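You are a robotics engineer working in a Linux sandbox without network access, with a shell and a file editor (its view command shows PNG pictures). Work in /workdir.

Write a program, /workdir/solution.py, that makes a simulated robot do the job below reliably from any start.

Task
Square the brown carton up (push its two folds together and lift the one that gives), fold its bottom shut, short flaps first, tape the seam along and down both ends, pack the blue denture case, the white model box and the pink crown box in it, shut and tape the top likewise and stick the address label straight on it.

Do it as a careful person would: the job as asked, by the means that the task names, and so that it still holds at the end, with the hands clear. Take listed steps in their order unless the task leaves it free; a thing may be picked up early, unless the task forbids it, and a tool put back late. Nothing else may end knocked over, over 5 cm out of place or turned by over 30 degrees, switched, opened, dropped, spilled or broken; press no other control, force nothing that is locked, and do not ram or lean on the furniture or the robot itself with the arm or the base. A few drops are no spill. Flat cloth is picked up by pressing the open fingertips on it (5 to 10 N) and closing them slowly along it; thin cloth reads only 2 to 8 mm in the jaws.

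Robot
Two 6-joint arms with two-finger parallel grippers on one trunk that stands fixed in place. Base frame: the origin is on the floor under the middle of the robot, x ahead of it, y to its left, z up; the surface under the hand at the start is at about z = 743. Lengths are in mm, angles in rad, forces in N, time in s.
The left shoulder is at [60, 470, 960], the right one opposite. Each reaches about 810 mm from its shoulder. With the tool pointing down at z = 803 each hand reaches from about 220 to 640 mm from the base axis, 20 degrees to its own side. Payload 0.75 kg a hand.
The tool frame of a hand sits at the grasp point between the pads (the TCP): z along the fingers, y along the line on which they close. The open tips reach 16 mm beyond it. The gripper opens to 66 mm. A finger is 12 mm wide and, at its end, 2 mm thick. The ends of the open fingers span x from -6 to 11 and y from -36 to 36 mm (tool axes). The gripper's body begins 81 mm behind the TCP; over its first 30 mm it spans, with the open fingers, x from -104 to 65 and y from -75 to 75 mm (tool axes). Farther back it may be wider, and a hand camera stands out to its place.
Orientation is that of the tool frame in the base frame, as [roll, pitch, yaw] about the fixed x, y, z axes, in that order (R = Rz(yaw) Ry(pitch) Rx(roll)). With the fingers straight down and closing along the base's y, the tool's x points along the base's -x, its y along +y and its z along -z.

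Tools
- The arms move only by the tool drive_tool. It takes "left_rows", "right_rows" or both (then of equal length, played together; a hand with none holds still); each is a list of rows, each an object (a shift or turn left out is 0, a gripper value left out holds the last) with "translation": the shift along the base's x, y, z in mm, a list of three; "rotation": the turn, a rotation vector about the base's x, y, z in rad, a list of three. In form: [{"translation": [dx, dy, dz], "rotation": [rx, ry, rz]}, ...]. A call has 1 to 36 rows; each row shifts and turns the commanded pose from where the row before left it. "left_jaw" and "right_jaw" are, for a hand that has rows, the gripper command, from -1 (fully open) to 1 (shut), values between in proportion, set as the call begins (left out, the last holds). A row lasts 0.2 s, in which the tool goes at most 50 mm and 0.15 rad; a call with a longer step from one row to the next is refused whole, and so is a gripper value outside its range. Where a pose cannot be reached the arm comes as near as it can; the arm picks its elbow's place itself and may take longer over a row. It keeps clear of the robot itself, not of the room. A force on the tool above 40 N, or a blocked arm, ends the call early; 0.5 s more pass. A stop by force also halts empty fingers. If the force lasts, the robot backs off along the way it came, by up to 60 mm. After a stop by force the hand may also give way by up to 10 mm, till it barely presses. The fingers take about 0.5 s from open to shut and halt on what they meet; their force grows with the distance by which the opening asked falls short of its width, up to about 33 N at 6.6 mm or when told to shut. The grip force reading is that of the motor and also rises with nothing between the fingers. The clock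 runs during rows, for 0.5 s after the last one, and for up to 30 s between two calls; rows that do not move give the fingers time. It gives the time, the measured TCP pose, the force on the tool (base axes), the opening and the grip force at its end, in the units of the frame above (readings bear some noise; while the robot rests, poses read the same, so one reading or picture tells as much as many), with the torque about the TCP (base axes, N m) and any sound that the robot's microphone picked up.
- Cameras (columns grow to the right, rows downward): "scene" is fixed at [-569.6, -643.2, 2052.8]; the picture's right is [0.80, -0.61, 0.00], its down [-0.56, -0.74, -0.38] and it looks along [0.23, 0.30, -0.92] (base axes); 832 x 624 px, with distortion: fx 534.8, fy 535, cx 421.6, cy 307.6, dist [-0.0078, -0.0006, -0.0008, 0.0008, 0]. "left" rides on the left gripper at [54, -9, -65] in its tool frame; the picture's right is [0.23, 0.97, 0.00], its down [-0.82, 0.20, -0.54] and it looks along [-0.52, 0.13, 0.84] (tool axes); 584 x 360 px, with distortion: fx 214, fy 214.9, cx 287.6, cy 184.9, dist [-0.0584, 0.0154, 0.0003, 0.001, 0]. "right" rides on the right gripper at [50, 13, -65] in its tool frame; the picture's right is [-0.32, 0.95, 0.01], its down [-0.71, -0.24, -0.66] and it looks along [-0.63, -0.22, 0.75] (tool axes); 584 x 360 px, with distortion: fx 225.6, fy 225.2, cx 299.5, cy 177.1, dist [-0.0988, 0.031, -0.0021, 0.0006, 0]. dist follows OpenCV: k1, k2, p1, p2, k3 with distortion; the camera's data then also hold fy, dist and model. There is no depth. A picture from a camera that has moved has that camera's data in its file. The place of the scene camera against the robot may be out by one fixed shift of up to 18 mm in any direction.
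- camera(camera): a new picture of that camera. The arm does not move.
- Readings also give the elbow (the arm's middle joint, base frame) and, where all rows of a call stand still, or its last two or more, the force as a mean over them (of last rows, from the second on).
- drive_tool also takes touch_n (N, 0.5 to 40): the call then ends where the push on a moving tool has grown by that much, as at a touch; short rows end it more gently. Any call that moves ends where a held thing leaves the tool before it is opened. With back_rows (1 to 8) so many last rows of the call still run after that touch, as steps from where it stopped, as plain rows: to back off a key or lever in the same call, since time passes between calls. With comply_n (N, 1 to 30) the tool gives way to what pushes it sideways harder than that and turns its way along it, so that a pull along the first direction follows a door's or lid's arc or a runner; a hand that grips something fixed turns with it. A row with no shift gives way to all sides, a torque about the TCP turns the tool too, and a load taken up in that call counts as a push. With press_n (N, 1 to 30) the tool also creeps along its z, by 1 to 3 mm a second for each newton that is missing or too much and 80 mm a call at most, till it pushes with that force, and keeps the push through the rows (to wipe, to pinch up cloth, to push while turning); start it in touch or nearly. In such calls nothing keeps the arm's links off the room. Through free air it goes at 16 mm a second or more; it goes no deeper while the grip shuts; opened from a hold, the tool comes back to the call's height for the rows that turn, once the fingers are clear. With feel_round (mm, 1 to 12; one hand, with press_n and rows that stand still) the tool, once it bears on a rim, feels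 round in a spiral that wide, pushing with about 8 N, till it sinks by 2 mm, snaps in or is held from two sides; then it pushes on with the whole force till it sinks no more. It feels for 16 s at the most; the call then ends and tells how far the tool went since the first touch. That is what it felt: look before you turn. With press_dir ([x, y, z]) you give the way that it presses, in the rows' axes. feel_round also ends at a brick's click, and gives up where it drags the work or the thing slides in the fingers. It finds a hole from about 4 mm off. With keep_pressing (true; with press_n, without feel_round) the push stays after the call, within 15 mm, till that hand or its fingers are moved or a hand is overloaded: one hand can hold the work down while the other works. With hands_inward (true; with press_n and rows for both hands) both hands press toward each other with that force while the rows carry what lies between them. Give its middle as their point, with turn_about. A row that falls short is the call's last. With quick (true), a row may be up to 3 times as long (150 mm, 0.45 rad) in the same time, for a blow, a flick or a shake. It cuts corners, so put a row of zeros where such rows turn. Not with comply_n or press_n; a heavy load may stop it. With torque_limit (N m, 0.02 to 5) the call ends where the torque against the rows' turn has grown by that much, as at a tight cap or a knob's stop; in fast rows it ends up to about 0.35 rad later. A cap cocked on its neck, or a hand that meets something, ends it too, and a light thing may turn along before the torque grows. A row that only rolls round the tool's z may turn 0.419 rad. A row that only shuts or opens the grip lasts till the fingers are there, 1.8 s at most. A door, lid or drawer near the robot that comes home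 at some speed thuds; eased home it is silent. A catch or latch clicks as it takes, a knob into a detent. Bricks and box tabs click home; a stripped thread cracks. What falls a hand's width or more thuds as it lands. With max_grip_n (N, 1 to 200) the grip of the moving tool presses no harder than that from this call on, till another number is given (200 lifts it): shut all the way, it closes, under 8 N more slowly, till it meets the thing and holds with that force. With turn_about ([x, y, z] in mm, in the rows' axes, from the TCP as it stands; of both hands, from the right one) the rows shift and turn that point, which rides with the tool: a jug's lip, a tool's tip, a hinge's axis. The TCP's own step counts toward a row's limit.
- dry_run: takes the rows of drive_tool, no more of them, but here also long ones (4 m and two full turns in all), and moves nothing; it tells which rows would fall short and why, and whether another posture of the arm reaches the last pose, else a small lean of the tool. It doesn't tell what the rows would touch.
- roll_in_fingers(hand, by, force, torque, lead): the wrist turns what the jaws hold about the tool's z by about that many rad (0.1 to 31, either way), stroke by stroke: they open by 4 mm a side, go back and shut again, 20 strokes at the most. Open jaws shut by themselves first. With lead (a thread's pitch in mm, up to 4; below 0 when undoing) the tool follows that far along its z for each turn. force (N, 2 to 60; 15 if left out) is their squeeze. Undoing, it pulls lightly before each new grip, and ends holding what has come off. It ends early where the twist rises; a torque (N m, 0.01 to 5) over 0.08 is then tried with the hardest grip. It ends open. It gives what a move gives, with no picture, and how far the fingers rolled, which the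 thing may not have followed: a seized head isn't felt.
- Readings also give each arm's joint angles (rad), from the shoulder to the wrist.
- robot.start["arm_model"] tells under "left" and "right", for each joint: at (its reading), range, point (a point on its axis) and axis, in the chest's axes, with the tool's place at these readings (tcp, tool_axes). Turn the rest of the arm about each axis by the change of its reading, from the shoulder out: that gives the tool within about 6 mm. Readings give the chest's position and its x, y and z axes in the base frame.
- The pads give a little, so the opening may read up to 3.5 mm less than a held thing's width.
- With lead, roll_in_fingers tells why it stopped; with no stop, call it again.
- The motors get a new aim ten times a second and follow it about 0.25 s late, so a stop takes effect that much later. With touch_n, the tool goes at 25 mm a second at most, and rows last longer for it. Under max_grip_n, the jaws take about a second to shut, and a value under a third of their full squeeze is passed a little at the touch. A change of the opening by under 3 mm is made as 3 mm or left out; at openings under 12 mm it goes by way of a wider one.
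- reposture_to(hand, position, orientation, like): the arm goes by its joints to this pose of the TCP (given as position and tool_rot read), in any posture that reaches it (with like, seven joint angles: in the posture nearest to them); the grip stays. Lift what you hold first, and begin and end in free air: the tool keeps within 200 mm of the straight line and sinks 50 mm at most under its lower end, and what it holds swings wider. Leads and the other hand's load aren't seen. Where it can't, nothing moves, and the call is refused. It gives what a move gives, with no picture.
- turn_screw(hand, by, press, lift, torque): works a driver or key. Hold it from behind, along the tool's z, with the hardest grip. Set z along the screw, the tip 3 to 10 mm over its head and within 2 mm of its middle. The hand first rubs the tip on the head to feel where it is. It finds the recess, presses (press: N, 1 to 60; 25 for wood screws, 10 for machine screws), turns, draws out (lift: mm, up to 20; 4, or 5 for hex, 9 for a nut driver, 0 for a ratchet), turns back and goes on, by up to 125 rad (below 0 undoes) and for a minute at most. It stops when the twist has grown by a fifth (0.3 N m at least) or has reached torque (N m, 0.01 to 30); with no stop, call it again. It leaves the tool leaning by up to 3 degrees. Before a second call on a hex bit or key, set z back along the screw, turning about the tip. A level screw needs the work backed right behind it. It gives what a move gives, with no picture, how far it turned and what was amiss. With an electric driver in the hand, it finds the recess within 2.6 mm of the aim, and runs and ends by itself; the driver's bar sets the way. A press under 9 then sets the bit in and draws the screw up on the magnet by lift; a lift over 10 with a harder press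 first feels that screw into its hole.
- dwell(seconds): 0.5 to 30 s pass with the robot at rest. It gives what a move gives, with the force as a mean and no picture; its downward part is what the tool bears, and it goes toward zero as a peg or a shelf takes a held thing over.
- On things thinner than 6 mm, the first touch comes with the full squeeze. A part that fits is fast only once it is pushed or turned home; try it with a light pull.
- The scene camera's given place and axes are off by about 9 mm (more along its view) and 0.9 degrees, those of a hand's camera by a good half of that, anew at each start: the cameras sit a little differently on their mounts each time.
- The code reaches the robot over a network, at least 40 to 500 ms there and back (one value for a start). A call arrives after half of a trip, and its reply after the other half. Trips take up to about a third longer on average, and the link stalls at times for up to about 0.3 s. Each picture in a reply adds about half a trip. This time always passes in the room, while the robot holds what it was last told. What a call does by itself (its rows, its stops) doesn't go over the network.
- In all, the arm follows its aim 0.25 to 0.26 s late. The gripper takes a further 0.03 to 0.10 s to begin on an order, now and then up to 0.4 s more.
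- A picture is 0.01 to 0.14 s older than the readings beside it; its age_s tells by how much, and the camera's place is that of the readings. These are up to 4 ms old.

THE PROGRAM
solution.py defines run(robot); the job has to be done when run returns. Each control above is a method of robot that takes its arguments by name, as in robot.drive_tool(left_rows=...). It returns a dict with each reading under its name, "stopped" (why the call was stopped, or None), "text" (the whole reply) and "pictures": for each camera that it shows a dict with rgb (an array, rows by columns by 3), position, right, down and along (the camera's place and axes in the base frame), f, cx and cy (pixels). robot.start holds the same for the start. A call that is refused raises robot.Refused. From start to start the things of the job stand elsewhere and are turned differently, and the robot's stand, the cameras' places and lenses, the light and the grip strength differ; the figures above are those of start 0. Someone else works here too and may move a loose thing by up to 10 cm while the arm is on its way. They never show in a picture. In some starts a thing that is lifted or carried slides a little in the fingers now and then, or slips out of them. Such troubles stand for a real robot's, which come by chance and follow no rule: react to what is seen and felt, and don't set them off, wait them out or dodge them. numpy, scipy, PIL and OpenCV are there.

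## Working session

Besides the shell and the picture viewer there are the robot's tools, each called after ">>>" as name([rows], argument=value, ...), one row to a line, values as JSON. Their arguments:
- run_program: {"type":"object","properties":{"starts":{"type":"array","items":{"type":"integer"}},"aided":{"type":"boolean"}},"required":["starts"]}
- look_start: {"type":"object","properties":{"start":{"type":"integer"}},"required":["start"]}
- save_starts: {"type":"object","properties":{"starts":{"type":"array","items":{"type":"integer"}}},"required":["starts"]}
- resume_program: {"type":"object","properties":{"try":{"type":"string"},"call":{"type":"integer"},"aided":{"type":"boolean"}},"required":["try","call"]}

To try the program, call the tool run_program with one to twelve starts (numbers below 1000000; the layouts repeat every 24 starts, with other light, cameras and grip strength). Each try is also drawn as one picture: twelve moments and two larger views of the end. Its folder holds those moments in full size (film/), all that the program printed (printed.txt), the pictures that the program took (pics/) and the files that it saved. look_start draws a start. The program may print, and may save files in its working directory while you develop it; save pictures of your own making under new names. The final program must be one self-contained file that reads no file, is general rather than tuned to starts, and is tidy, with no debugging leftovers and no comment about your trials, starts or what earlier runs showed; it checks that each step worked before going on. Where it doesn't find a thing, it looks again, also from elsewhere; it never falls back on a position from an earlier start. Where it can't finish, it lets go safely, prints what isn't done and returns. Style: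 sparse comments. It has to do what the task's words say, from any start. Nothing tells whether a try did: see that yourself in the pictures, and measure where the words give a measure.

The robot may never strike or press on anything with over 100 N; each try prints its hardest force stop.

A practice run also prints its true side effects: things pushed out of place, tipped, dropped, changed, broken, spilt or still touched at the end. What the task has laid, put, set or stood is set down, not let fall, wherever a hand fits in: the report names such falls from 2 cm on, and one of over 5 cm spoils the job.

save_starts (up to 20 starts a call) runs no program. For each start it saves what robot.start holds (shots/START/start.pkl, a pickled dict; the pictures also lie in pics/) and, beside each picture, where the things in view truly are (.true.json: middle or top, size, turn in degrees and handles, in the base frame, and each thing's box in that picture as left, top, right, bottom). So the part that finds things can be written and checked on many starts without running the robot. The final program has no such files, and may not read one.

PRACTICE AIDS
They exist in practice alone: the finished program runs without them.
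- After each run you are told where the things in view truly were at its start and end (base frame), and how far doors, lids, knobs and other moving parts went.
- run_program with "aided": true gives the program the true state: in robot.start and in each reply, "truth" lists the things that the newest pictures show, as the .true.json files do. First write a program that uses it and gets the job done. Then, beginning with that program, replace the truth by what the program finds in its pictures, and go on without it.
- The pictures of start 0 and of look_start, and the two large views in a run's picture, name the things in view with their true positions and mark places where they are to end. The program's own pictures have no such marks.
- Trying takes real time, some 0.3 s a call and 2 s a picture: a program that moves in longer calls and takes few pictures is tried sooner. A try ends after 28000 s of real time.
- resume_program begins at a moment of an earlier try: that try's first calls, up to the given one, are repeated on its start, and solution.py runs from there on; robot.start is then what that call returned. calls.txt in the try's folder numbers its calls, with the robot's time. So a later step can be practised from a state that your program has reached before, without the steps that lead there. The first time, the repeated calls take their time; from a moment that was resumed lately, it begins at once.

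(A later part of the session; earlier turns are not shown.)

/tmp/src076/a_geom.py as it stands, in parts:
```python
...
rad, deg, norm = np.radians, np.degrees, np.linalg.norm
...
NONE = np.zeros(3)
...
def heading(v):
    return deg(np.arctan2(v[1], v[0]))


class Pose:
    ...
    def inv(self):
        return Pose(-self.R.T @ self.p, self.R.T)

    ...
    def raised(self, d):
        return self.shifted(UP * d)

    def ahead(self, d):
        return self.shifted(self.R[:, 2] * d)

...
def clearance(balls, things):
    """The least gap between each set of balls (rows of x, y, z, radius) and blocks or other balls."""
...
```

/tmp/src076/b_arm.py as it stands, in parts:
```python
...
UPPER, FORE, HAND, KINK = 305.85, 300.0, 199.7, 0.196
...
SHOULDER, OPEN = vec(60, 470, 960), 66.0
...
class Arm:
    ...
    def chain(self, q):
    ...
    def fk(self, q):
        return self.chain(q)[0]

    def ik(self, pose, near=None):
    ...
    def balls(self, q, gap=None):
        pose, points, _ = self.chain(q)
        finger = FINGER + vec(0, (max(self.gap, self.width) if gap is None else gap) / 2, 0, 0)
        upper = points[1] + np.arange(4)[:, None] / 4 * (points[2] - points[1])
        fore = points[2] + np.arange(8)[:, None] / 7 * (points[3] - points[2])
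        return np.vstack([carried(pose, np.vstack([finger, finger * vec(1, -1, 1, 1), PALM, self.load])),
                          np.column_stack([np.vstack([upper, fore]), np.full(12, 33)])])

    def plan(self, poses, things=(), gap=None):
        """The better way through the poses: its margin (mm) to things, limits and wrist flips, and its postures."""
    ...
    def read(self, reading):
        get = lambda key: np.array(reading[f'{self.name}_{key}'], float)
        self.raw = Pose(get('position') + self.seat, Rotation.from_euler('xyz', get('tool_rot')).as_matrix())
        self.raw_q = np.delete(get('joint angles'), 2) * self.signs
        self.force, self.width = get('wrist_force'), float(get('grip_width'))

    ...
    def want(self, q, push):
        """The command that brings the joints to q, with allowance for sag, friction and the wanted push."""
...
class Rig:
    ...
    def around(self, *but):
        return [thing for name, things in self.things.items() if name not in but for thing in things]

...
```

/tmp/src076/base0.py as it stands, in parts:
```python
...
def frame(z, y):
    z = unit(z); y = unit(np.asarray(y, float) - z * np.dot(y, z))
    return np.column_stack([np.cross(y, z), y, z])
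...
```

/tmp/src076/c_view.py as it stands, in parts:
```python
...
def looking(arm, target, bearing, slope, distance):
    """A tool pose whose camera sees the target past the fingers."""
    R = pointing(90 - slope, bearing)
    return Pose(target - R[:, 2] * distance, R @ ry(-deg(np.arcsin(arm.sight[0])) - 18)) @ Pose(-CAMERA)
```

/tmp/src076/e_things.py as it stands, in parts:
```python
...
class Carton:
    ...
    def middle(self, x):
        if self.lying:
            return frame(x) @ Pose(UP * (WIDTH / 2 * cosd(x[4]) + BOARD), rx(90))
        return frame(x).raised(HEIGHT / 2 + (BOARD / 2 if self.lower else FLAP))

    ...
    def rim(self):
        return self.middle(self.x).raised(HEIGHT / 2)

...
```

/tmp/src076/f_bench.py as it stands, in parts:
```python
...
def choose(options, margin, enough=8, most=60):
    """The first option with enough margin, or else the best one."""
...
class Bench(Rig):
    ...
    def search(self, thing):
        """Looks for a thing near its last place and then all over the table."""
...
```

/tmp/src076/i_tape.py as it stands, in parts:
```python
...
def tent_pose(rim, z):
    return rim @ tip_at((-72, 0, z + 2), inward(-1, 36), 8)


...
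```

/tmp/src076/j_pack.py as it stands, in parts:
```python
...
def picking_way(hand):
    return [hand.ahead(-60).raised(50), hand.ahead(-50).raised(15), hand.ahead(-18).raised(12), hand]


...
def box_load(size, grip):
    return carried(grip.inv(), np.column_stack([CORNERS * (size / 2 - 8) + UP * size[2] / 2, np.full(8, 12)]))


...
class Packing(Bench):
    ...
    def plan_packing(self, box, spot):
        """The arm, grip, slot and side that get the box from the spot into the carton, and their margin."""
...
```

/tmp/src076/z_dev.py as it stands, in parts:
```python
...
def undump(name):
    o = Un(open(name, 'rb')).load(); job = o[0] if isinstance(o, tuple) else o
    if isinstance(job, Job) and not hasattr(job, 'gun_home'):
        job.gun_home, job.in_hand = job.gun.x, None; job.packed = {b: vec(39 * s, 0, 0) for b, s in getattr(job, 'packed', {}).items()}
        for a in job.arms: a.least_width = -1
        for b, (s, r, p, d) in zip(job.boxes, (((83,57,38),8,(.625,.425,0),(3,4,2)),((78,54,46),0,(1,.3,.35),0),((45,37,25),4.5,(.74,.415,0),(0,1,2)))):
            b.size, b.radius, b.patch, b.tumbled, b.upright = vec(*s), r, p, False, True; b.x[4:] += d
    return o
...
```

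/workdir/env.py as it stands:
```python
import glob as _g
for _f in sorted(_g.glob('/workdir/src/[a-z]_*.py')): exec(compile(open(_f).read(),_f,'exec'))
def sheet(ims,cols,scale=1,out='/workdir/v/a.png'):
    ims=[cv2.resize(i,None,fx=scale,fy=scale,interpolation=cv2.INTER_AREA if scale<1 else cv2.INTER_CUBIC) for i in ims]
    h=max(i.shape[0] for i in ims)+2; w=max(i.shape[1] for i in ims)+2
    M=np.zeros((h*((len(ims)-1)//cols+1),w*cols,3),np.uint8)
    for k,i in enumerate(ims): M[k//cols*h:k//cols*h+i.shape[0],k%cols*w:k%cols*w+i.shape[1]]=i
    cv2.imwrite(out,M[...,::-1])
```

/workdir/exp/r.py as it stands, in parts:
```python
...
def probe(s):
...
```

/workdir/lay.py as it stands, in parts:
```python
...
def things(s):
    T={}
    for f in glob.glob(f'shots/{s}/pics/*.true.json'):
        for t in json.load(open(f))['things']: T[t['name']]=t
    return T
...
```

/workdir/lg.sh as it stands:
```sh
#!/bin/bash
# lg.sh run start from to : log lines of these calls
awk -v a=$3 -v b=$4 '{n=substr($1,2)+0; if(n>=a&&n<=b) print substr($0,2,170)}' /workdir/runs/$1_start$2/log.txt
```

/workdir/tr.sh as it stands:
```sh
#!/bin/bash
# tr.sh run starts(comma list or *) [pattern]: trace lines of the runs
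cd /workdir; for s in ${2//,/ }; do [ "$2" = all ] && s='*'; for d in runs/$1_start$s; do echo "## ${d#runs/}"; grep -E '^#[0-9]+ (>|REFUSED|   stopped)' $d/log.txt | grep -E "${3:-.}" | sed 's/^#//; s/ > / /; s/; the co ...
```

```bash
cd /workdir && cat > t2.py <<'E'
exec(open('env.py').read())
import re,collections
job=undump('runs/076_start8/431.pkl')[0]; P=undump('runs/079_start8/probe.pkl')
print(collections.Counter(re.sub(r'[\d.]+','',t)[:150] for _,_,t in P).most_common(4))
print([t[:500] for _,_,t in P if 'body' in t][:1])
E
python3 t2.py; ./lg.sh 076 6 124 130; ./lg.sh 076 6 140 143;  ./lg.sh 076 6 152 153
```

```text
[('every row is in reach', 51), ("left hand would fall short: row , , , , , , , , , ,  (row : the arm would meet the robot's body; short by  mm and  rad; no clear posture reaches the l", 13), ("left hand would fall short: row , , , , , , , , ,  (row : the arm would meet the robot's body; short by  mm and  rad; no clear posture reaches the las", 12), ("right hand would fall short: row , , , , , , , , , ,  (row : the arm would meet the robot's body; short by  mm and  rad; no clear posture reaches the ", 10)]
["right hand would fall short: row 21, 22, 23, 24, 25, 26, 27, 28, 29, 30, 31, 32, 33 (row 21: the arm would meet the robot's body; short by 4.0 mm and 0.0 rad; no clear posture reaches the last pose from here; it does with the tool turned by [-0.122, 0.209, 0.471] rad about the base axes)"]
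124 slide_flat:1309 L tip -183,-18,70 lag -2,-2,-5 push 0,0,0 F -5,-5,2 w60
125 slide_flat:1309 R tip 38,5,79 lag -1,3,1 push 0,0,0 F -1,-1,2 w60
126 slide_flat:1310 L tip -143,2,25 lag -3,0,-3 push 0,0,0 F -11,-8,4 w60 R tip 18,-3,23 lag -2,1,1 push 0,0,0 F -1,1,3 w60
127 slide_flat:1311 L tip -143,2,16 lag -3,0,-4 push 0,0,-5 F -4,-3,9 w60 R tip 18,-4,15 lag -2,2,-1 push 0,0,-5 F 5,-5,24 w59
128    left hand out of reach, approached as far as the arm can: row 8 (row 8: the arm would meet the robot's body; short by 7.0 mm and 0.07 rad)
128 slide_flat:1312 L tip -154,-20,16 lag 11,-17,-3 push 0,-2,-5 F 2,6,2 w60 R tip -6,41,16 lag -22,34,-1 push -1,2,-5 F 9,-9,17 w58
128 > trouble out of reach ['<lambda>', 'unfold', 'make_room', 'slide_flat', 'move']
129 attempt:1251 L tip -144,-32,17 lag -10,12,-2 push 0,0,0 F 6,4,-6 w60 R tip -9,47,16 lag 4,-5,-0 push 0,0,0 F 4,-3,2 w60
130 attempt:1251 L tip -141,-33,135 lag -13,12,-10 push 0,0,0 F -1,-0,-5 w60 R tip -11,49,123 lag 5,-8,3 push 0,0,0 F 1,0,-4 w60
140 slide_flat:1310 L tip -137,-16,34 lag -8,15,-14 push 0,0,0 F -15,-4,3 w60 R tip 19,4,20 lag -1,-0,5 push 0,0,0 F 2,-1,5 w60
141 slide_flat:1311 L tip -140,-17,15 lag -5,16,-4 push 0,0,-5 F -11,-4,4 w60 R tip 17,7,17 lag 1,-3,-1 push 0,0,-5 F 6,-11,26 w60
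142    left hand out of reach, approached as far as the arm can: row 5 (row 5: the arm would meet the robot's body; short by 4.0 mm and 0.035 rad)
142 slide_flat:1312 L tip -131,-50,15 lag -3,19,-3 push 1,-2,-5 F 15,4,-3 w60 R tip 14,32,17 lag 0,9,-1 push -0,2,-5 F -1,-9,20 w60
142 > trouble out of reach ['<lambda>', 'unfold', 'make_room', 'slide_flat', 'move']
143 attempt:1251 L tip -126,-51,31 lag -5,2,-17 push 0,0,0 F 12,4,-4 w60 R tip 14,34,18 lag -0,-2,-1 push 0,0,0 F -0,-6,8 w60
152 slide_flat:1309 L tip -173,-5,97 lag -7,5,-25 push 0,0,0 F -11,-1,1 w60
153 slide_flat:1309 L tip -172,-5,97 lag -8,5,-25 push 0,0,0 F -9,-1,1 w60
```

```bash
cd /workdir && ls runs/076_start6/film runs/076_start0/film | tr '\n' ' '; grep -E '^(153|163|173|183|193|203) ' runs/076_start6/calls.txt | tr '\n' ' '; ./lg.sh 076 0 577 581; ./lg.sh 076 0 637 640; ./lg.sh 076 0 661 663; python3 - <<'E'
exec(open('env.py').read())
import glob
f=[sorted(glob.glob('runs/076_start0/film/*.png'))[-1]]+sorted(glob.glob('runs/076_start6/film/*.png'))[-2:-1]
I=[cv2.imread(x)[...,::-1] for x in f]; print(I[0].shape)
sheet(I,2,.9)
E
```

```text
runs/076_start0/film: 00_0s.png 01_38s.png 02_90s.png 03_129s.png 04_185s.png 05_306s.png 06_473s.png 07_657s.png 08_817s.png 09_954s.png 10_1181s.png 11_1320s.png  runs/076_start6/film: 00_0s.png 01_27s.png 02_46s.png 03_66s.png 04_85s.png 05_104s.png 06_139s.png 07_166s.png 08_231s.png 09_277s.png 10_328s.png 11_376s.png 153 298.7 s drive_tool 163 312.3 s drive_tool 173 325.5 s drive_tool 183 338.9 s drive_tool 193 352.4 s drive_tool 203 365.9 s drive_tool 578 > see carton 370 -202 742 -94 3 90 90 90 90 0.72 C=[300, -193, 860] y-94 t90 fb=90 kb=90 lb=89 lw=87
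579 hold_flaps:1709 L tip -92,-6,76 lag 3,4,26 push 0,0,0 F -4,-4,-0 w66
580 hold_flaps:1709 L tip -92,-8,76 lag 3,5,27 push 0,0,0 F -7,-7,-1 w66
581 hold_flaps:1709 L tip -92,-8,76 lag 3,5,27 push 0,0,0 F -7,-8,-2 w66
581 > trouble the left arm was held up on its way ['<lambda>', 'tape_ends', 'tape_right', 'hold_flaps', 'reach', 'go']
637 guide:1682 R tip 106,1,313 lag -1,-1,2 push 0,0,0 F 3,-3,-11 w22
638 look:1217 L tip -151,-93,292 lag -31,-18,-19 push 0,0,0 F 0,2,-4 w66
639 look:1217 L tip -151,-93,292 lag -31,-18,-19 push 0,0,0 F 0,1,-3 w66
640 look:1217 L tip -151,-93,292 lag -31,-18,-19 push 0,0,0 F 1,1,-4 w66
640 > trouble the left arm was held up on its way ['measure_gun', 'look', 'reach', 'go']
661    left hand out of reach, approached as far as the arm can: row 2 (row 2: joint 3 at its end (1 is at the shoulder); short by 21.0 mm and 0.017 rad)
661 look:1217 L tip -220,-129,432 lag 44,35,-282 push 0,0,0 F 3,2,9 w66
662    stopped in row 19 (left hand): the arm was blocked; the commanded pose is now the measured one
662 look:1217 L tip -158,-88,313 lag -21,-7,-165 push 0,0,0 F 4,1,5 w66
663    stopped in row 21 (left hand): the arm was blocked; the commanded pose is now the measured one
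663 look:1217 L tip -140,-77,289 lag -39,-18,-141 push 0,0,0 F 5,3,8 w66
663 > FAILED tape the left arm was held up on its way ['tape:1805', 'bare_spots:1766', 'locate_carton:1256', 'locate:1224', 'look:1217', 'reach:525', 'go:516']
(400, 640, 3)
```

View /workdir/v/a.png

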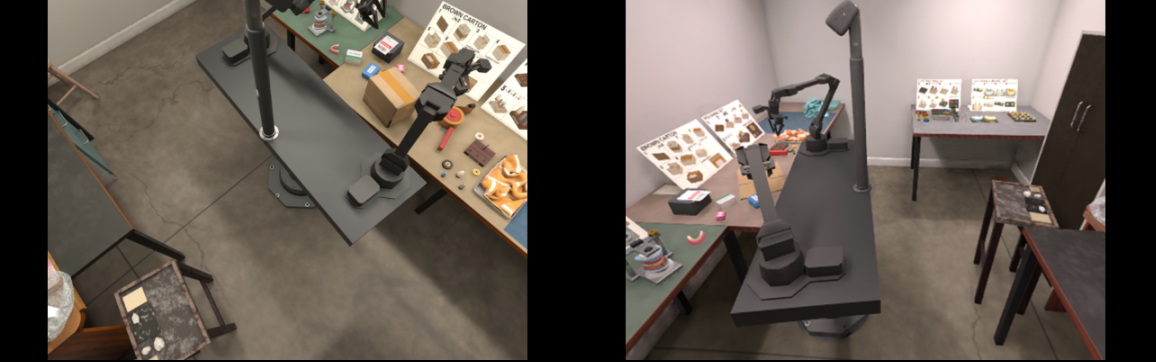

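```bash
cd /workdir && ./lg.sh 076 0 400 661 | grep -E ' L tip|reach|REFUS' | sed -E 's/ L tip [^ ]*//; s/ push.*//; s/:[0-9]+ lag//' | cut -c1-110| awk 'NR%2==0 || /reach/' | tr '\n' '|'; echo; grep -c 'out of reach' runs/076_start*/log.txt | sed 's/runs.076_start//; s/.log.txt//' | tr '\n' ' '; grep -h 'out of reach,' runs/076_start{2,7,13,15,17,22}/log.txt | cut -c1-170; cat > t2.py <<'E'
exec(open('env.py').read())
import re,collections
job=undump('runs/076_start8/431.pkl')[0]; P=undump('runs/079_start8/probe.pkl'); R=[]
for n,p,t in P:
    a=getattr(job,n); m=re.search(r"\(row (\d+): the arm would meet the robot's body; short by ([\d.]+) mm",t)
    if m and int(m[1])>1:
        z=190-6*(int(m[1])-1)+float(m[2]); q=a.plan([p.raised(190),p.raised(z)])[1][-1]; a.offset=a.offset*0; B=a.balls(q,60); c=clearance(B[:,None],job.things['stand']); i=c.argmin()
        w=a.chain(q)[1][3]; R.append((c[i],i-14,*w[[0,2]],*(a.fk(q)@(0,0,-100))[[0,2]]))
R=np.array(R); print(len(R),np.percentile(R[:,0],(0,10,50,90,100)))
for i in np.unique(R[:,1]): k=R[R[:,1]==i]; print(i,len(k),np.percentile(k[:,0],(0,50,100)))
for x in range(100,240,20): k=R[(R[:,2]>=x)&(R[:,2]<x+20)]; len(k) and print(x,len(k),np.percentile(k[:,3],(0,50,100)))
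E
python3 t2.py
```

```text
421 look 1,1,-1|430 look 0,1,-3|437 look -0,1,-1|443 hold_flaps 4,1,18|445 hold_flaps 0,-1,-4|447 hold_flaps -0,0,-6|449 hold_flaps 0,0,-1|465 look -1,-0,-1|471 look -1,-1,1|478 look -0,1,-1|485 look 0,1,1|489 hold_edge 1,-2,-3|491 hold_edge 0,1,2|493 hold_edge -1,-1,-2|504 look 1,1,-1|528 look -1,-1,-0|554 station -1,1,0|560 look -0,0,0|569 look -0,1,0|576 look 0,1,-0|580 hold_flaps 3,5,27|581 > trouble the left arm was held up on its way ['<lambda>', 'tape_ends', 'tape_right', 'hold_flaps', 'reach|583 attempt -1,1,3|588 look -0,1,-0|595 look 1,-1,-1|599 hold_flaps 4,3,26|600 > trouble the left arm was held up on its way ['<lambda>', 'tape_ends', 'tape_right', 'hold_flaps', 'reach|602 attempt -1,1,4|607 look -0,0,-1|614 look 0,0,1|618 hold_flaps 1,4,15|620 hold_flaps 6,3,28|622 hold_flaps -7,-5,-22|636 let_go -6,-6,-17|639 look -31,-18,-19|640 > trouble the left arm was held up on its way ['measure_gun', 'look', 'reach', 'go']|642 attempt -3,-1,1|661    left hand out of reach, approached as far as the arm can: row 2 (row 2: joint 3 at its end (1 is at the|
0:1 10:0 11:3 13:12 15:0 17:0 2:0 22:0 5:0 6:4 7:0 8:6 #610    left hand out of reach, approached as far as the arm can: row 25 (row 25: the arm would meet the other arm; short by 12.0 mm and 0.017 rad)
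#611    left hand out of reach, approached as far as the arm can: row 2 (row 2: the arm would meet the other arm; short by 38.0 mm and 0.07 rad)
#612    left hand out of reach, approached as far as the arm can: row 1 (row 1: the arm would meet the other arm; short by 32.0 mm and 0.07 rad)
#658    left hand out of reach, approached as far as the arm can: row 26 (row 26: the arm would meet the other arm; short by 38.0 mm and 0.07 rad)
#659    left hand out of reach, approached as far as the arm can: row 1 (row 1: the arm would meet the other arm; short by 37.0 mm and 0.07 rad)
#660    left hand out of reach, approached as far as the arm can: row 1 (row 1: the arm would meet the other arm; short by 38.0 mm and 0.07 rad)
#705    left hand out of reach, approached as far as the arm can: row 26 (row 26: the arm would meet the other arm; short by 36.0 mm and 0.07 rad)
#706    left hand out of reach, approached as far as the arm can: row 1 (row 1: the arm would meet the other arm; short by 38.0 mm and 0.07 rad)
#707    left hand out of reach, approached as far as the arm can: row 1 (row 1: the arm would meet the other arm; short by 37.0 mm and 0.07 rad)
#786    left hand out of reach, approached as far as the arm can: row 30 (row 30: the arm would meet the other arm; short by 22.0 mm and 0.017 rad)
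#787    left hand out of reach, approached as far as the arm can: row 1 (row 1: the arm would meet the other arm; short by 19.0 mm and 0.035 rad)
#788    left hand out of reach, approached as far as the arm can: row 1 (row 1: the arm would meet the other arm; short by 24.0 mm and 0.035 rad)
209 [-24.8 -16.8  -1.5   5.1   7.1]
-14.0 1 [-1.8 -1.8 -1.8]
-13.0 1 [-1.3 -1.3 -1.3]
-10.0 13 [0.1 4.  5.1]
-8.0 3 [2.4 4.1 5.9]
-6.0 2 [-1.8 -0.7  0.3]
-5.0 1 [0.9 0.9 0.9]
-3.0 10 [-1.7  2.6  5.3]
-1.0 9 [0.2 2.4 4.9]
0.0 37 [-6.9  1.4  6.6]
4.0 51 [-6.7  0.7  6.9]
6.0 8 [-24.8 -22.5   2.3]
7.0 9 [-17.6 -11.2  -4.6]
8.0 54 [-24.   -7.3   7.1]
9.0 7 [-7.8 -3.9  0.3]
22.0 3 [-20.6 -18.1 -13.8]
100 20 [856.5 923.3 962.5]
120 20 [859.7 925.1 944.2]
140 40 [857.8 924.8 947.9]
160 25 [852.9 924.9 949.6]
180 23 [850.4 901.6 947.5]
200 30 [839.9 907.6 941. ]
220 5 [841.4 847.  891.2]
```

```bash
cd /workdir && ./lg.sh 076 0 617 626; ./lg.sh 076 0 635 636;./lg.sh 076 0 641 642; cat > t2.py <<'E'
exec(open('env.py').read())
job=undump('runs/076_start0/v578.pkl')[0]; a=job.left; rim=job.carton.rim
m,t=a.plan([tent_pose(rim, 75).ahead(-30), tent_pose(rim, 0)]); print(m,deg(t[0]),deg(t[-1]),deg(a.offset),a.seat)
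print(deg(a.want(t[0],NONE)), deg(a.trim))
for n in (583,588,595,660):
    import glob
    f=[x for x in glob.glob('runs/076_start0/v*.pkl') if x[-7:-4].isdigit() and int(x[-7:-4])>=n]; j=undump(min(f))[0]; print(min(f)[-8:],deg(j.left.raw_q),deg(j.left.goal_q-j.left.q))
j=undump('runs/076_start0/fail.pkl')[0]; print(deg(j.left.raw_q))
E
python3 t2.py; ./tr.sh 076 0 | sed -n 1,14p
```

```text
617 hold_flaps:1709 L tip -91,-2,86 lag 3,0,18 push 0,0,0 F 1,1,2 w66
618 hold_flaps:1710 L tip -70,-4,45 lag 1,4,15 push 0,0,0 F 2,2,2 w66
619 hold_flaps:1711 L tip -78,-7,17 lag 9,6,42 push 0,0,0 F -6,-4,1 w66
620 hold_flaps:1711 L tip -75,-4,32 lag 6,3,28 push 0,0,0 F -1,-0,-2 w66
621 hold_flaps:1711 L tip -72,-2,36 lag 3,2,24 push 0,0,0 F 0,0,-3 w66
622 hold_flaps:1712 L tip -60,5,46 lag -7,-5,-22 push 0,0,-8 F 7,6,5 w66
623 hold_flaps:1713 L tip -62,5,8 lag -6,-5,-3 push 0,0,-14 F 7,6,7 w36
624 guide:1682 R tip 109,-1,256 lag -3,1,-3 push 0,0,0 F -4,3,1 w22
625 stick:1692 R tip 106,1,251 lag 0,-1,3 push 0,0,0 F 1,1,-0 w22
626 stick:1692 R tip 107,-0,254 lag -1,0,-0 push 0,0,0 F -1,1,-7 w22
635    heard: snap
635 guide:1682 R tip 300,-1,289 lag -1,1,-0 push 0,0,0 F 2,-1,-8 w22
636 let_go:1723 L tip -90,6,113 lag -6,-6,-17 push 0,0,0 F -2,-2,-5 w36
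641 attempt:1251 L tip -147,-91,225 lag -6,-3,66 push 0,0,0 F -4,-1,-8 w66 R tip 108,2,311 lag -0,-1,2 push 0,0,0 F 1,-4,-11 w22
642 attempt:1251 L tip -224,-131,436 lag -3,-1,1 push 0,0,0 F 3,1,6 w66 R tip 109,3,421 lag -1,-2,2 push 0,0,0 F 4,-3,-14 w22
642 > lay 19 [65, 40]
-102.0446910972883 [-55.1  57.3  10.5 -21.6  83.1  35.5] [-56.2  54.2  35.9 -23.8  62.1  43.4] [-0.2 -0.1  0.1  0.2 -0.1 -1.3] [-0.7  1.3 -0.7]
[-54.7  56.6  13.2 -22.1  83.1  37.1] [-0.  0.  0.  0.  0. -0.]
v587.pkl [-66.4   1.6  77.8  -0.2  47.9   1.3] [-0.   0.3 -0.2  0.   0.3 -0. ]
v590.pkl [-98.5  26.8  53.4  55.8  75.4 -68.3] [ 0.1  0.1 -0.3 -0.1  0.3  0.2]
v597.pkl [-74.1   6.6  85.3  15.   52.2 -23.3] [-0.   0.1 -0.2 -0.2  0.1  0.2]
v660.pkl [-66.   24.5   1.9  -0.8 101.7   2.5] [ 0.1 -9.2 18.6 -0.1 -9.1  0.1]
[-65.3  41.5   2.1  -0.2  98.1   1.3]
## 076_start0
118 == survey cpu 38
123 c 375 -245 743 -73 88 0 0 0 0 0.62 C=[358, -178, 745] y-73 t0 lw=2
156 c 394 -289 743 -73 9 0 0 0 0 0.50 C=[393, -278, 745] y-73 t0 lw=80
156 == square cpu 40
156 turn to [ 360. -180.] -88 7
187 c 361 -179 743 -88 2 -0 1 0 -1 0.67 C=[292, -180, 860] y-88 t90 lw=88
187 == stand_on_top cpu 46
209 c 363 -182 744 -88 1 55 56 -0 -0 0.68 C=[293, -185, 860] y-87 t90 lb=54 lw=88 rb=55
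245 c 368 -193 743 -92 -1 85 87 41 21 0.75 C=[298, -192, 860] y-92 t90 fb=40 kb=20 lb=84 lw=91 rb=86
262 c 365 -194 743 -93 0 87 86 44 43 0.73 C=[295, -190, 860] y-93 t90 fb=43 kb=42 lb=86 lw=90 rb=86
262 == fold_flaps cpu 52
266 see tape 560 -431 772 19 0.70 [([528.0, -452.0, 772.0], 18.0)]
269 see tape 562 -431 772 19 0.72 [([528.0, -452.0, 772.0], 18.0)]
```

```bash
cd /workdir && ./tr.sh 076 0,2,7,13,15,17,22 '> (bare|stick|wall|up|stroke|trouble|== tape)' | sed -E 's/stick \(22, 12, -30\)/sR/; s/stick \(-114, -43, -4\)/sL/; s/heard: //; s/ cpu.*//; s/.<lambda>., //; s/ 1 0$//' | tr '\n' '|' | sed 's/##/\n##/g'
```

```text
## 076_start0|334 bare -144..-112 -96..16 52..68 80..96 112..144|358 sL|359 up rip, rip|362 stroke again|404 bare -96..96 112..144|473 bare -96..-4 24..72 84..96 112..144|496 sL|497 up rip, rip|538 bare 76..96 112..144|581 trouble the left arm was held up on its way ['tape_ends', 'tape_right', 'hold_flaps', 'reach', 'go']|600 trouble the left arm was held up on its way ['tape_ends', 'tape_right', 'hold_flaps', 'reach', 'go']|627 sR|633 wall -24 1 rip|640 trouble the left arm was held up on its way ['measure_gun', 'look', 'reach', 'go']|
## 076_start2|317 sR|323 wall -24 -5 rip|335 bare -144..-112 -96..0 112..144|357 sL|358 up rip|396 bare|396 == tape|565 trouble the white model box is not where it was ['pack_box', 'pick_up', 'confirm']|827 sR|833 wall -24 -5 rip|845 bare -132..-112 -96..0 112..144|867 sL|868 up rip, rip|906 bare|906 == tape|
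## 076_start7|325 sR|331 wall -24 -10 snap, rip|343 bare -144..-112 -96..-20 76..96 112..144|366 sL|367 up |405 bare 72..96|457 sR|464 wall -24 -4 rip|498 bare|498 == tape|872 sR|879 wall -24 -6 rip|891 bare -132..-112 -96..-4 112..144|915 sL|916 up snap, rip|952 bare|952 == tape|
## 076_start13|384 sR|389 wall -24 -4 rip|401 bare -144..-112 -96..-4 112..144|423 sL|424 up rip|461 bare|461 == tape|572 trouble a finger has landed on the blue denture case ['pack_box', 'pick_up']|612 trouble the left arm was held up on its way ['pack_box', 'locate_carton', 'locate', 'look', 'reach', 'go']|660 trouble the left arm was held up on its way ['pack_box', 'locate_carton', 'locate', 'look', 'reach', 'go']|707 trouble the left arm was held up on its way ['pack_box', 'locate_carton', 'locate', 'look', 'reach', 'go']|788 trouble the left arm was held up on its way ['pack_box', 'locate_carton', 'locate', 'look', 'reach', 'go']|1072 sR|1079 wall -24 -5 rip|1091 bare -132..-112 -96..-4 112..144|1113 sL|1114 up rip, rip|1150 bare|1150 == tape|
## 076_start15|322 sR|328 wall -24 -2 rip|340 bare -144..-112 -96..-4 112..144|362 sL|363 up rip, rip|405 bare|405 == tape|728 sR|734 wall -24 -3 rip|746 bare -132..-112 -96..0 112..144|770 sL|771 up rip, rip|811 bare|811 == tape|
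## 076_start17|314 trouble the tape gun is not where it was ['tape_ends', 'take_gun', 'confirm']|333 bare -144..-112 -96..96 112..144|383 sR|389 wall -24 -10 rip|401 bare -144..-112 -96..0 112..144|422 sL|423 up rip, rip|459 bare|459 == tape|563 trouble the blue denture case is not where it was ['pack_box', 'pick_up', 'confirm']|730 trouble the pink crown box is not where it was ['pack_box', 'pick_up', 'confirm']|954 sR|960 wall -24 -7 rip|972 bare -132..-112 -96..0 112..144|994 sL|995 up rip, rip|1030 bare|1030 == tape|
## 076_start22|339 sR|346 wall -24 -7 rip|358 bare -144..-112 -96..-4 112..144|382 sL|383 up rip, rip|425 bare|425 == tape|777 sR|783 wall -24 -5 rip|795 bare -132..-112 -96..-4 112..144|819 sL|820 up rip|860 bare|860 == tape|
```

```bash
cd /workdir; ./lg.sh 076 0 300 314 | cut -c1-120; ./lg.sh 076 0 360 366 | cut -c1-120; ./lg.sh 076 15 315 324 | cut -c1-120; ./lg.sh 076 13 603 612 | cut -c1-130
```

```text
300 look:1217 L tip -104,-204,169 lag 2,2,-0 push 0,0,0 F 2,1,3 w66
302 > see carton 365 -194 743 -93 1 84 87 42 43 0.71 C=[295, -190, 860] y-93 t90 fb=43 kb=42 lb=86 lw=90 rb=86
303 hold_flaps:1709 L tip -86,1,110 lag 1,-1,-5 push 0,0,0 F -2,-1,1 w66
304 hold_flaps:1710 L tip -68,-2,64 lag 1,2,-4 push 0,0,0 F 2,2,3 w66
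305 hold_flaps:1711 L tip -68,0,59 lag 0,-0,1 push 0,0,0 F -13,-10,-4 w66
306 hold_flaps:1711 L tip -66,2,59 lag -1,-1,1 push 0,0,0 F -8,-7,-2 w66
307 hold_flaps:1711 L tip -67,-1,56 lag -1,1,4 push 0,0,0 F 13,9,1 w66
308 hold_flaps:1712 L tip -67,-2,24 lag -0,2,-1 push 0,0,-8 F 8,7,9 w66
309 hold_flaps:1713 L tip -67,-1,6 lag -1,1,-0 push 0,0,-14 F -3,-1,16 w35
310 guide:1682 R tip 109,-0,259 lag -3,-1,-2 push 0,0,0 F -5,3,2 w22
311 stick:1692 R tip 105,-1,254 lag 1,-0,2 push 0,0,0 F 1,0,-1 w22
312 stick:1692 R tip 109,-2,256 lag -2,1,1 push 0,0,0 F -0,2,-8 w22
313 stick:1692 R tip 106,0,254 lag 1,-1,3 push 0,0,0 F 4,-3,-9 w22
314 guide:1682 R tip 106,-2,232 lag 1,1,2 push 0,0,-7 F -3,2,3 w22
360 guide:1682 R tip -61,2,259 lag -1,-2,-0 push 0,0,0 F -8,3,2 w22
361 guide:1682 R tip -59,1,251 lag -2,-0,-4 push 0,0,-9 F -4,2,10 w22
362    heard: snap
362 guide:1682 R tip 86,-0,251 lag -1,1,-4 push 1,-0,-9 F -5,1,7 w22
362 > stroke again
363 guide:1682 R tip -58,1,279 lag -2,-0,1 push 0,0,0 F 8,-3,-11 w22
364 guide:1682 R tip -57,-1,252 lag -3,2,-5 push 0,0,-12 F -3,1,12 w22
365 guide:1682 R tip 87,-1,251 lag -1,1,-4 push 1,-0,-12 F -4,1,9 w22
366 guide:1682 R tip 270,3,289 lag -4,-2,1 push 0,0,0 F -2,-3,-10 w22
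315 hold_flaps:1711 L tip -68,-0,58 lag 0,0,2 push 0,0,0 F -0,-0,3 w66
316 hold_flaps:1711 L tip -68,-1,58 lag 1,1,3 push 0,0,0 F 5,3,-0 w66
317 hold_flaps:1711 L tip -68,-1,58 lag 0,1,2 push 0,0,0 F 8,4,-1 w66
318 hold_flaps:1712 L tip -67,-1,22 lag -1,1,1 push 0,0,-8 F -0,1,10 w66
319 hold_flaps:1713 L tip -67,-1,6 lag -0,1,-1 push 0,0,-14 F -0,1,20 w35
320 guide:1682 R tip 109,-3,258 lag -1,2,1 push 0,0,0 F -4,6,1 w22
321 stick:1692 R tip 107,0,260 lag 1,-1,0 push 0,0,0 F 1,-4,-7 w22
322    heard: rip
322 guide:1682 R tip 107,-0,233 lag 1,-1,4 push 0,0,-7 F -3,2,5 w22
322 > stick (22, 12, -30) 1 0
323 guide:1682 R tip 108,0,232 lag -1,-1,5 push 0,0,-9 F 1,1,5 w22
324    heard: rip, rip
324 guide:1682 R tip 134,-2,247 lag -1,1,3 push 1,-0,-9 F -5,4,5 w22
603 pick_up:1916 R tip -227,42,-66 lag -1,-0,0 push 0,0,0 F 9,-7,1 w66
604 pick_up:1916 R tip -227,43,-70 lag -1,-0,1 push 0,0,0 F 9,-7,3 w66
605 pick_up:1920 R tip -227,43,-70 lag -1,-1,1 push 0,0,0 F 5,-5,2 w62
605 > picked blue denture case right [87. 59. 39.] 61.6 5
606 pick_up:1927 R tip -226,16,30 lag -4,3,6 push 0,0,0 F -0,1,-4 w62
607 look:1217 L tip -221,86,253 lag 3,0,-1 push 0,0,0 F -9,-4,-4 w66
610    left hand out of reach, approached as far as the arm can: row 25 (row 25: the arm would meet the other arm; short by 12.0 m
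610 look:1217 L tip -228,-149,277 lag 20,-18,-82 push 0,0,0 F 0,0,3 w66
611    left hand out of reach, approached as far as the arm can: row 2 (row 2: the arm would meet the other arm; short by 38.0 mm 
611 look:1217 L tip -223,-160,274 lag 15,-7,-79 push 0,0,0 F -2,2,0 w66
612    left hand out of reach, approached as far as the arm can: row 1 (row 1: the arm would meet the other arm; short by 32.0 mm 
612 look:1217 L tip -223,-160,274 lag 15,-7,-79 push 0,0,0 F -2,2,1 w66
612 > trouble the left arm was held up on its way ['<lambda>', 'pack_box', 'locate_carton', 'locate', 'look', 'reach', 'go']
```

```bash
cd /workdir && ./lg.sh 076 0 315 334 | cut -c1-120;  ./lg.sh 076 0 448 462 | cut -c1-100; python3 - <<'E'
exec(open('env.py').read())
I=[]
for n in (334,404,473,538): I+=[v.rgb for v in undump(f'runs/076_start0/v{n}.pkl')[1]]
sheet(I,2,.9)
E
```

```text
315    heard: rip
315 guide:1682 R tip 106,1,254 lag 0,-2,2 push 0,0,0 F 4,-2,-10 w22
316 stick:1692 R tip 107,-2,258 lag -1,1,-2 push 0,0,0 F 0,4,-4 w22
317 stick:1692 R tip 106,-0,257 lag 1,-1,-0 push 0,0,0 F 1,0,-2 w22
318 guide:1682 R tip 106,-3,231 lag 0,2,3 push 0,0,-8 F -4,3,3 w22
319 guide:1682 R tip 107,9,255 lag 0,-1,1 push 0,0,0 F 1,-5,-10 w22
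320 guide:1682 R tip 107,6,232 lag -0,1,2 push 0,0,-8 F -4,2,4 w22
321 guide:1682 R tip 108,-10,257 lag -2,0,-1 push 0,0,0 F 1,1,-9 w22
322 stick:1692 R tip 106,-9,255 lag 1,-1,1 push 0,0,0 F 4,-2,-11 w22
323 guide:1682 R tip 106,-12,232 lag 0,1,2 push 0,0,-8 F -3,3,3 w22
324 guide:1682 R tip 106,-0,255 lag 0,-1,2 push 0,0,0 F 3,-5,-10 w22
325 let_go:1723 L tip -97,-1,93 lag -0,1,3 push 0,0,0 F 1,-0,-4 w36
326 look:1217 L tip -146,-78,182 lag -0,0,1 push 0,0,0 F 10,7,5 w66
329 look:1217 L tip -104,-203,166 lag 1,2,2 push 0,0,0 F -4,0,-0 w66
331 > see carton 365 -193 742 -93 1 90 90 90 90 0.54 C=[296, -189, 860] y-93 t90 fb=72 kb=71 lb=88 lw=89
332 look:1217 L tip -238,-5,140 lag 0,0,0 push 0,0,0 F 7,8,2 w66
334 > bare -144..-112 -96..16 52..68 80..96 112..144
448 hold_flaps:1712 L tip -68,-1,22 lag 0,1,1 push 0,0,-8 F 10,9,7 w66
449 hold_flaps:1713 L tip -68,-0,6 lag 0,0,-1 push 0,0,-14 F 5,4,18 w35
450 guide:1682 R tip 109,-1,259 lag -2,0,-4 push 0,0,0 F -4,3,1 w22
451 stick:1692 R tip 106,0,255 lag 0,-1,1 push 0,0,0 F 0,1,1 w22
452 guide:1682 R tip 106,-2,231 lag 0,1,2 push 0,0,-7 F -3,2,4 w22
453    heard: rip
453 guide:1682 R tip 106,0,253 lag 1,-1,3 push 0,0,0 F 3,-4,-10 w22
454 stick:1692 R tip 108,-2,258 lag -1,1,-2 push 0,0,0 F 1,1,-9 w22
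455 stick:1692 R tip 105,0,256 lag 1,-1,-0 push 0,0,0 F 3,-2,-6 w22
456 guide:1682 R tip 107,-1,230 lag -1,0,3 push 0,0,-8 F -1,5,4 w22
457 guide:1682 R tip 105,9,254 lag 1,-0,2 push 0,0,0 F 2,-3,-10 w22
458 stick:1692 R tip 107,8,257 lag -1,1,-1 push 0,0,0 F -1,0,-8 w22
459 guide:1682 R tip 107,8,231 lag -1,0,2 push 0,0,-8 F -2,3,4 w22
460 guide:1682 R tip 108,-9,257 lag -2,-1,-1 push 0,0,0 F 1,1,-9 w22
461 stick:1692 R tip 105,-9,255 lag 1,-1,1 push 0,0,0 F 4,-1,-9 w22
462 guide:1682 R tip 107,-11,232 lag -1,1,1 push 0,0,-8 F -4,3,4 w22
```

View /workdir/v/a.png

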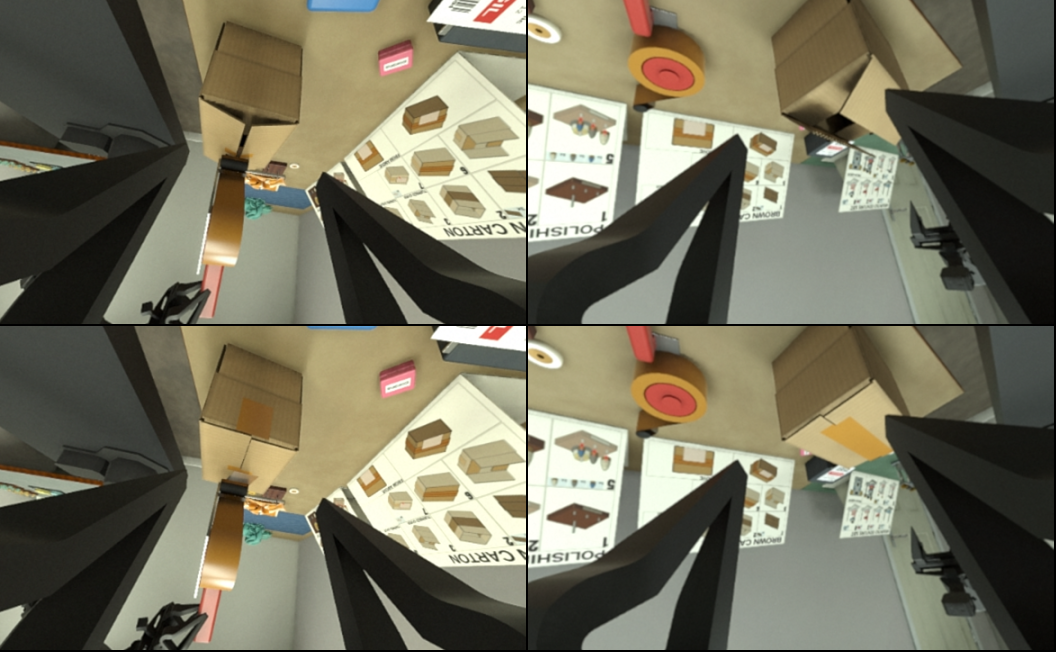

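```bash
cd /workdir
ls runs/076_start13/v6[0-2]*.pkl runs/076_start13/v59*.pkl; cat > t2.py <<'E'
exec(open('env.py').read())
import glob
job=undump(sorted(glob.glob('runs/076_start13/v59*.pkl'))[-1])[0]; L,R=job.arms; box=job.boxes[0]
(arm,grip,*_),m=job.plan_packing(box,frame(box.x)); w=picking_way(frame(box.x)@grip); q=R.ik(w[0],R.q); R.load=box_load(box.x[4:],grip); BR=R.balls(q); print(job.carton.x, deg(q))
target=job.carton.middle(job.carton.x).p; others=job.around()+[BR]; bearing=heading(target-L.shoulder)+35
p,m=choose((looking(L,target,bearing+b,s,400+more) for more in (0,50,100,170) for b in (0,25,-25) for s in (58,48,38)),lambda p:L.plan([p],others,OPEN)[0],20)
ql=L.plan([p])[1][0]; BL=L.balls(ql); D=cdist(BL[:,:3],BR[:,:3])-BL[:,3:]-BR[:,3]; print(m,job.carton.rim.inv()@(p@(2.5,0,16)),D.min(),np.unravel_index(D.argmin(),D.shape),D.shape)
for up in (40,80): BL=L.balls(L.ik(p.raised(up),ql)); D=cdist(BL[:,:3],BR[:,:3])-BL[:,3:]-BR[:,3]; print(up,D.min(),np.unravel_index(D.argmin(),D.shape))
E
python3 t2.py; sed -n '607,612p' runs/076_start13/calls.txt; grep -n "def looking" -A12 src/*.py
```

```text
runs/076_start13/v591.pkl
runs/076_start13/v597.pkl
runs/076_start13/v609.pkl
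runs/076_start13/v627.pkl
[ 360.1 -179.5  741.9  -68.7    0.3    2.1    1.    -1.1    0.8] [ 73.1  41.3  62.9 -22.2  69.8  77.4]
20.973368858249785 [-209.3 -165.9  194.7] 20.973368858249785 (np.int64(3), np.int64(43)) (37, 45)
40 19.071938697145832 (np.int64(0), np.int64(42))
80 19.427467377002323 (np.int64(0), np.int64(42))
607 1254.2 s drive_tool
608 1255.5 s dwell
609 1255.8 s camera
610 1261.8 s drive_tool
611 1263.1 s drive_tool
612 1264.0 s drive_tool
src/c_view.py:173:def looking(arm, target, bearing, slope, distance):
src/c_view.py-174-    """A tool pose whose camera sees the target past the fingers."""
src/c_view.py-175-    R = pointing(90 - slope, bearing)
src/c_view.py-176-    return Pose(target - R[:, 2] * distance, R @ ry(-deg(np.arcsin(arm.sight[0])) - 18)) @ Pose(-CAMERA)
src/c_view.py-177-
src/c_view.py-178-
```

```bash
cd /workdir && sed -n '/^class Carton/,/^class Gun/p' src/e_things.py | head -120; grep -n "^[A-Z_, ]* = " src/e_things.py src/d_fit.py; grep -n "class HeldGun" -A12 src/e_things.py
```

```text
class Carton:
    """Its x holds the point of the table under its middle, its yaw, its skew and the angles of the four flaps
    that are up or, while it lies, toward the robot. Its length runs from the left arm to the right one."""
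    name = 'carton'

    def __init__(self):
        self.x, self.lying, self.lower, self.taped = None, True, 0, False

    def middle(self, x):
        if self.lying:
            return frame(x) @ Pose(UP * (WIDTH / 2 * cosd(x[4]) + BOARD), rx(90))
        return frame(x).raised(HEIGHT / 2 + (BOARD / 2 if self.lower else FLAP))

    @property
    def rim(self):
        return self.middle(self.x).raised(HEIGHT / 2)

    @property
    def flaps(self):
        return self.x[5:]

    def blocks(self, x):
        across, pose, blocks = rz(-x[4]) @ EY * WIDTH / 2, self.middle(x), []
        for side, wall in enumerate((Pose(-EX * LENGTH / 2, rz(180 - x[4])), Pose(EX * LENGTH / 2, rz(-x[4])),
                                     Pose(-across, rz(-90)), Pose(across, rz(90)))):
            wall = pose @ wall @ Pose(EX * BOARD / 2)
            length, top = (WIDTH, HEIGHT / 2 - 3.5) if side < NEAR else (LENGTH, HEIGHT / 2)
            blocks.append(Block(wall, (BOARD, length, 2 * top)))
            for end, angle in ((1, x[5 + side]), (-1, self.lower)):
                hinge = wall @ Pose(UP * end * top, ry(-end * angle))
                blocks.append(Block(hinge.ahead(end * FLAP / 2), (BOARD, length - 6, FLAP)))
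        return blocks

    def turned(self, spot):
        """The carton after a quarter turn away from the robot."""
        other = copy.copy(self)
        other.lying, other.lower, other.taped = not self.lying, self.lower if self.lying else 90, False
        other.x = vec(*spot.p, spot.yaw, 2, 0, 0, 0, 0)
        return other

    def find(self, views, area, floor):
        if self.x is None:
            return self.find_flat(views, area, floor)
        outline = Outline(self.blocks, self.x, views, step=12)
        found = (self.find_flat(views, area, floor) if self.x[4] > 85
                 else self.fit(outline, outline.sweep(self.x, 44, range(-15, 16, 3))))
        if found[1] > 0.48:
            return found
        guesses = [x for skew in ((0,) if self.lower or self.taped else range(0, 81 if self.lying else 41, 10))
                   for x in outline.sweep(changed(self.x, 4, skew), 140, range(-48, 49, 6))]
        return max(found, self.fit(outline, sorted(guesses, key=outline.score)[-5:]), key=lambda f: f[1])

    def fit(self, outline, guesses, again=True):
        fixed, found = self.lying or self.taped, []
        for x in guesses:
            lean = vec(*rz(x[3])[:, 0] * -self.lying * WIDTH / 2 * sind(1) * cosd(x[4]), 0, 1, 0, 0, 0, 0)
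            x = max((x + k * lean for k in range(-12, 13, 2) if not (k and (self.lower or self.taped))), key=outline.score)
            for side in () if fixed else SIDES:
                angles = [a for a in range(-12, 91, 3) if side >= NEAR or abs(a - self.flaps[side]) < 36]
                x = outline.scan(x, 5 + side, angles)
            found.append(outline.refine(x, (8, 8, 0.3, 4, 4) + (0 if fixed else 6,) * 4))
        rating = lambda f: outline.score(f[0]) * f[1]
        best = max(found, key=rating)
        if again and best[1] < 0.75:
            return max(best, self.fit(outline, [changed(best[0], [3, 4], best[0][3:5] + d) for d in (-3, 3)], False), key=rating)
        return best

    def find_flat(self, views, area, floor):
        creases = [((-170, y), (170, y)) for y in (-115, -44, 44, 115)]
        folds = [((x, -115), (x, 115)) for x in (-170, 170)] + [((x, 45 * s), (x, 115 * s)) for x in (-34, -26) for s in (-1, 1)]
        found = []
        for z in (-2, 8, 18) if self.x is None else (9,):
            points = grid(*area, 4, floor + z)
            tones, seen = zip(*(view.pick(view.tone, points) for view in views))
            seen = ndimage.binary_erosion(seen, np.ones((1, 3, 3)))[..., None]
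            u, v = ((g * seen).sum(0) / (seen.sum(0) + 0.1 * len(views)) for g in np.gradient(tones, axis=(2, 1)))
            slope = [(a * b).sum(-1).astype(np.float32) for a, b in ((u, u), (u, v), (v, v))]
            found.append(match(points, [(folds, lambda yaw: ridges(slope, yaw, 0.02)),
                                        (creases, lambda yaw: ridges(slope, yaw + 90, 0.02))], range(-170, 10, 2)))
        pose, _ = max(found, key=lambda f: f[1])
        x = vec(*pose.raised(-10).p, pose.yaw, 88, 0, 0, 0, 0)
        x, share = Outline(self.blocks, x, views, step=16).refine(x, (9, 9, 9 if self.x is None else 0.3, 3))
        return x, 1.25 * share


class Box:
    """One of the things to pack. Its x holds the middle of its bottom, its yaw and its size."""

    def __init__(self, name, size, radius, colour, patch_colour, patch):
        self.name, self.size, self.radius = name, vec(*size), radius
        self.colour, self.patch_colour, self.patch = colour, patch_colour, patch
        self.x, self.tumbled, self.upright = None, False, True

    def blocks(self, x):
        length, width, y = self.patch * x[[4, 5, 5]] * self.upright
        body = frame(x).raised(x[6] / 2), x[4:7]
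        return [Rounded(*body, self.radius) if self.radius else Block(*body),
                Block(frame(x) @ Pose((0, y, x[6])), (length, width, 0))]

    def find(self, views, area, floor):
        found = []
        for order in ([0, 1, 2], [0, 1, 2], [0, 2, 1], [1, 2, 0])[:4 if self.tumbled else 1]:
            self.upright = not found
            found.append((*self.find_lying(views, area, floor, self.size[order]), self.upright))
        x, score, self.upright = max(found, key=lambda f: f[1])
        return x, score

    def find_lying(self, views, area, floor, size):
        points, (length, width, y) = grid(*area, 2.5, floor + size[2]), self.patch * size[[0, 1, 1]] * self.upright
        body = vote(views, points, self.colour)
        parts = [(oblong(0.82 * size[0], 0.72 * size[1] - y, -y / 2), body), (oblong(*size[:2] + 20), 1 - body)]
        if self.upright:
            parts.append((oblong(0.8 * length, 0.6 * width, y), vote(views, points, self.patch_colour)))
        pose, score = match(points, parts, range(0, 360 if y else 180, 6))
        x = vec(*pose.p[:2], floor, pose.yaw, *size)
        outline = Outline(self.blocks, x, nearest(views, pose.p), step=5)
        x, share = outline.refine(outline.sweep(x, 4, range(-12, 13, 4))[0], (5, 5, 0.3, 6, 3, 2, 2), (2, 1.5, 1, 0.8, 0.8))
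        return x, min(score, share)


src/e_things.py:3:BENCH, FEEDER = 743, 75
src/e_things.py:4:LENGTH, WIDTH, HEIGHT, FLAP, BOARD = 200, 140, 91, 71, 4
src/e_things.py:5:SIDES = LEFT, RIGHT, NEAR, FAR = range(4)
src/d_fit.py:74:                J = ((view.project(nearby[:, own])[0] - pixels) * normals).sum(-1) * 10
180:class HeldGun(Gun):
181-    """Its x holds how far the gun has slipped in the fingers, and its swing, pry and twist between them."""
182-    bulk = vec((0, 0, 14, 15), (0, 0, -14, 15), (-35, 18, 0, 30), (-180, 36, 0, 18),
183-               *[(30 * cosd(a) - 107, 30 * sind(a) + 60, 0, 29) for a in range(0, 360, 60)])
184-    x = vec(-3, 1, 4, 139, 0, 0)
185-
186-    def __init__(self, arm):
187-        self.arm = arm
188-
189-    @staticmethod
190-    def grip(x):
191-        return Pose(x[:3] + vec(-236, 36, -4), rx(x[5]) @ rz(-x[4]) @ pointing(x[3])).ahead(-13)
192-
```

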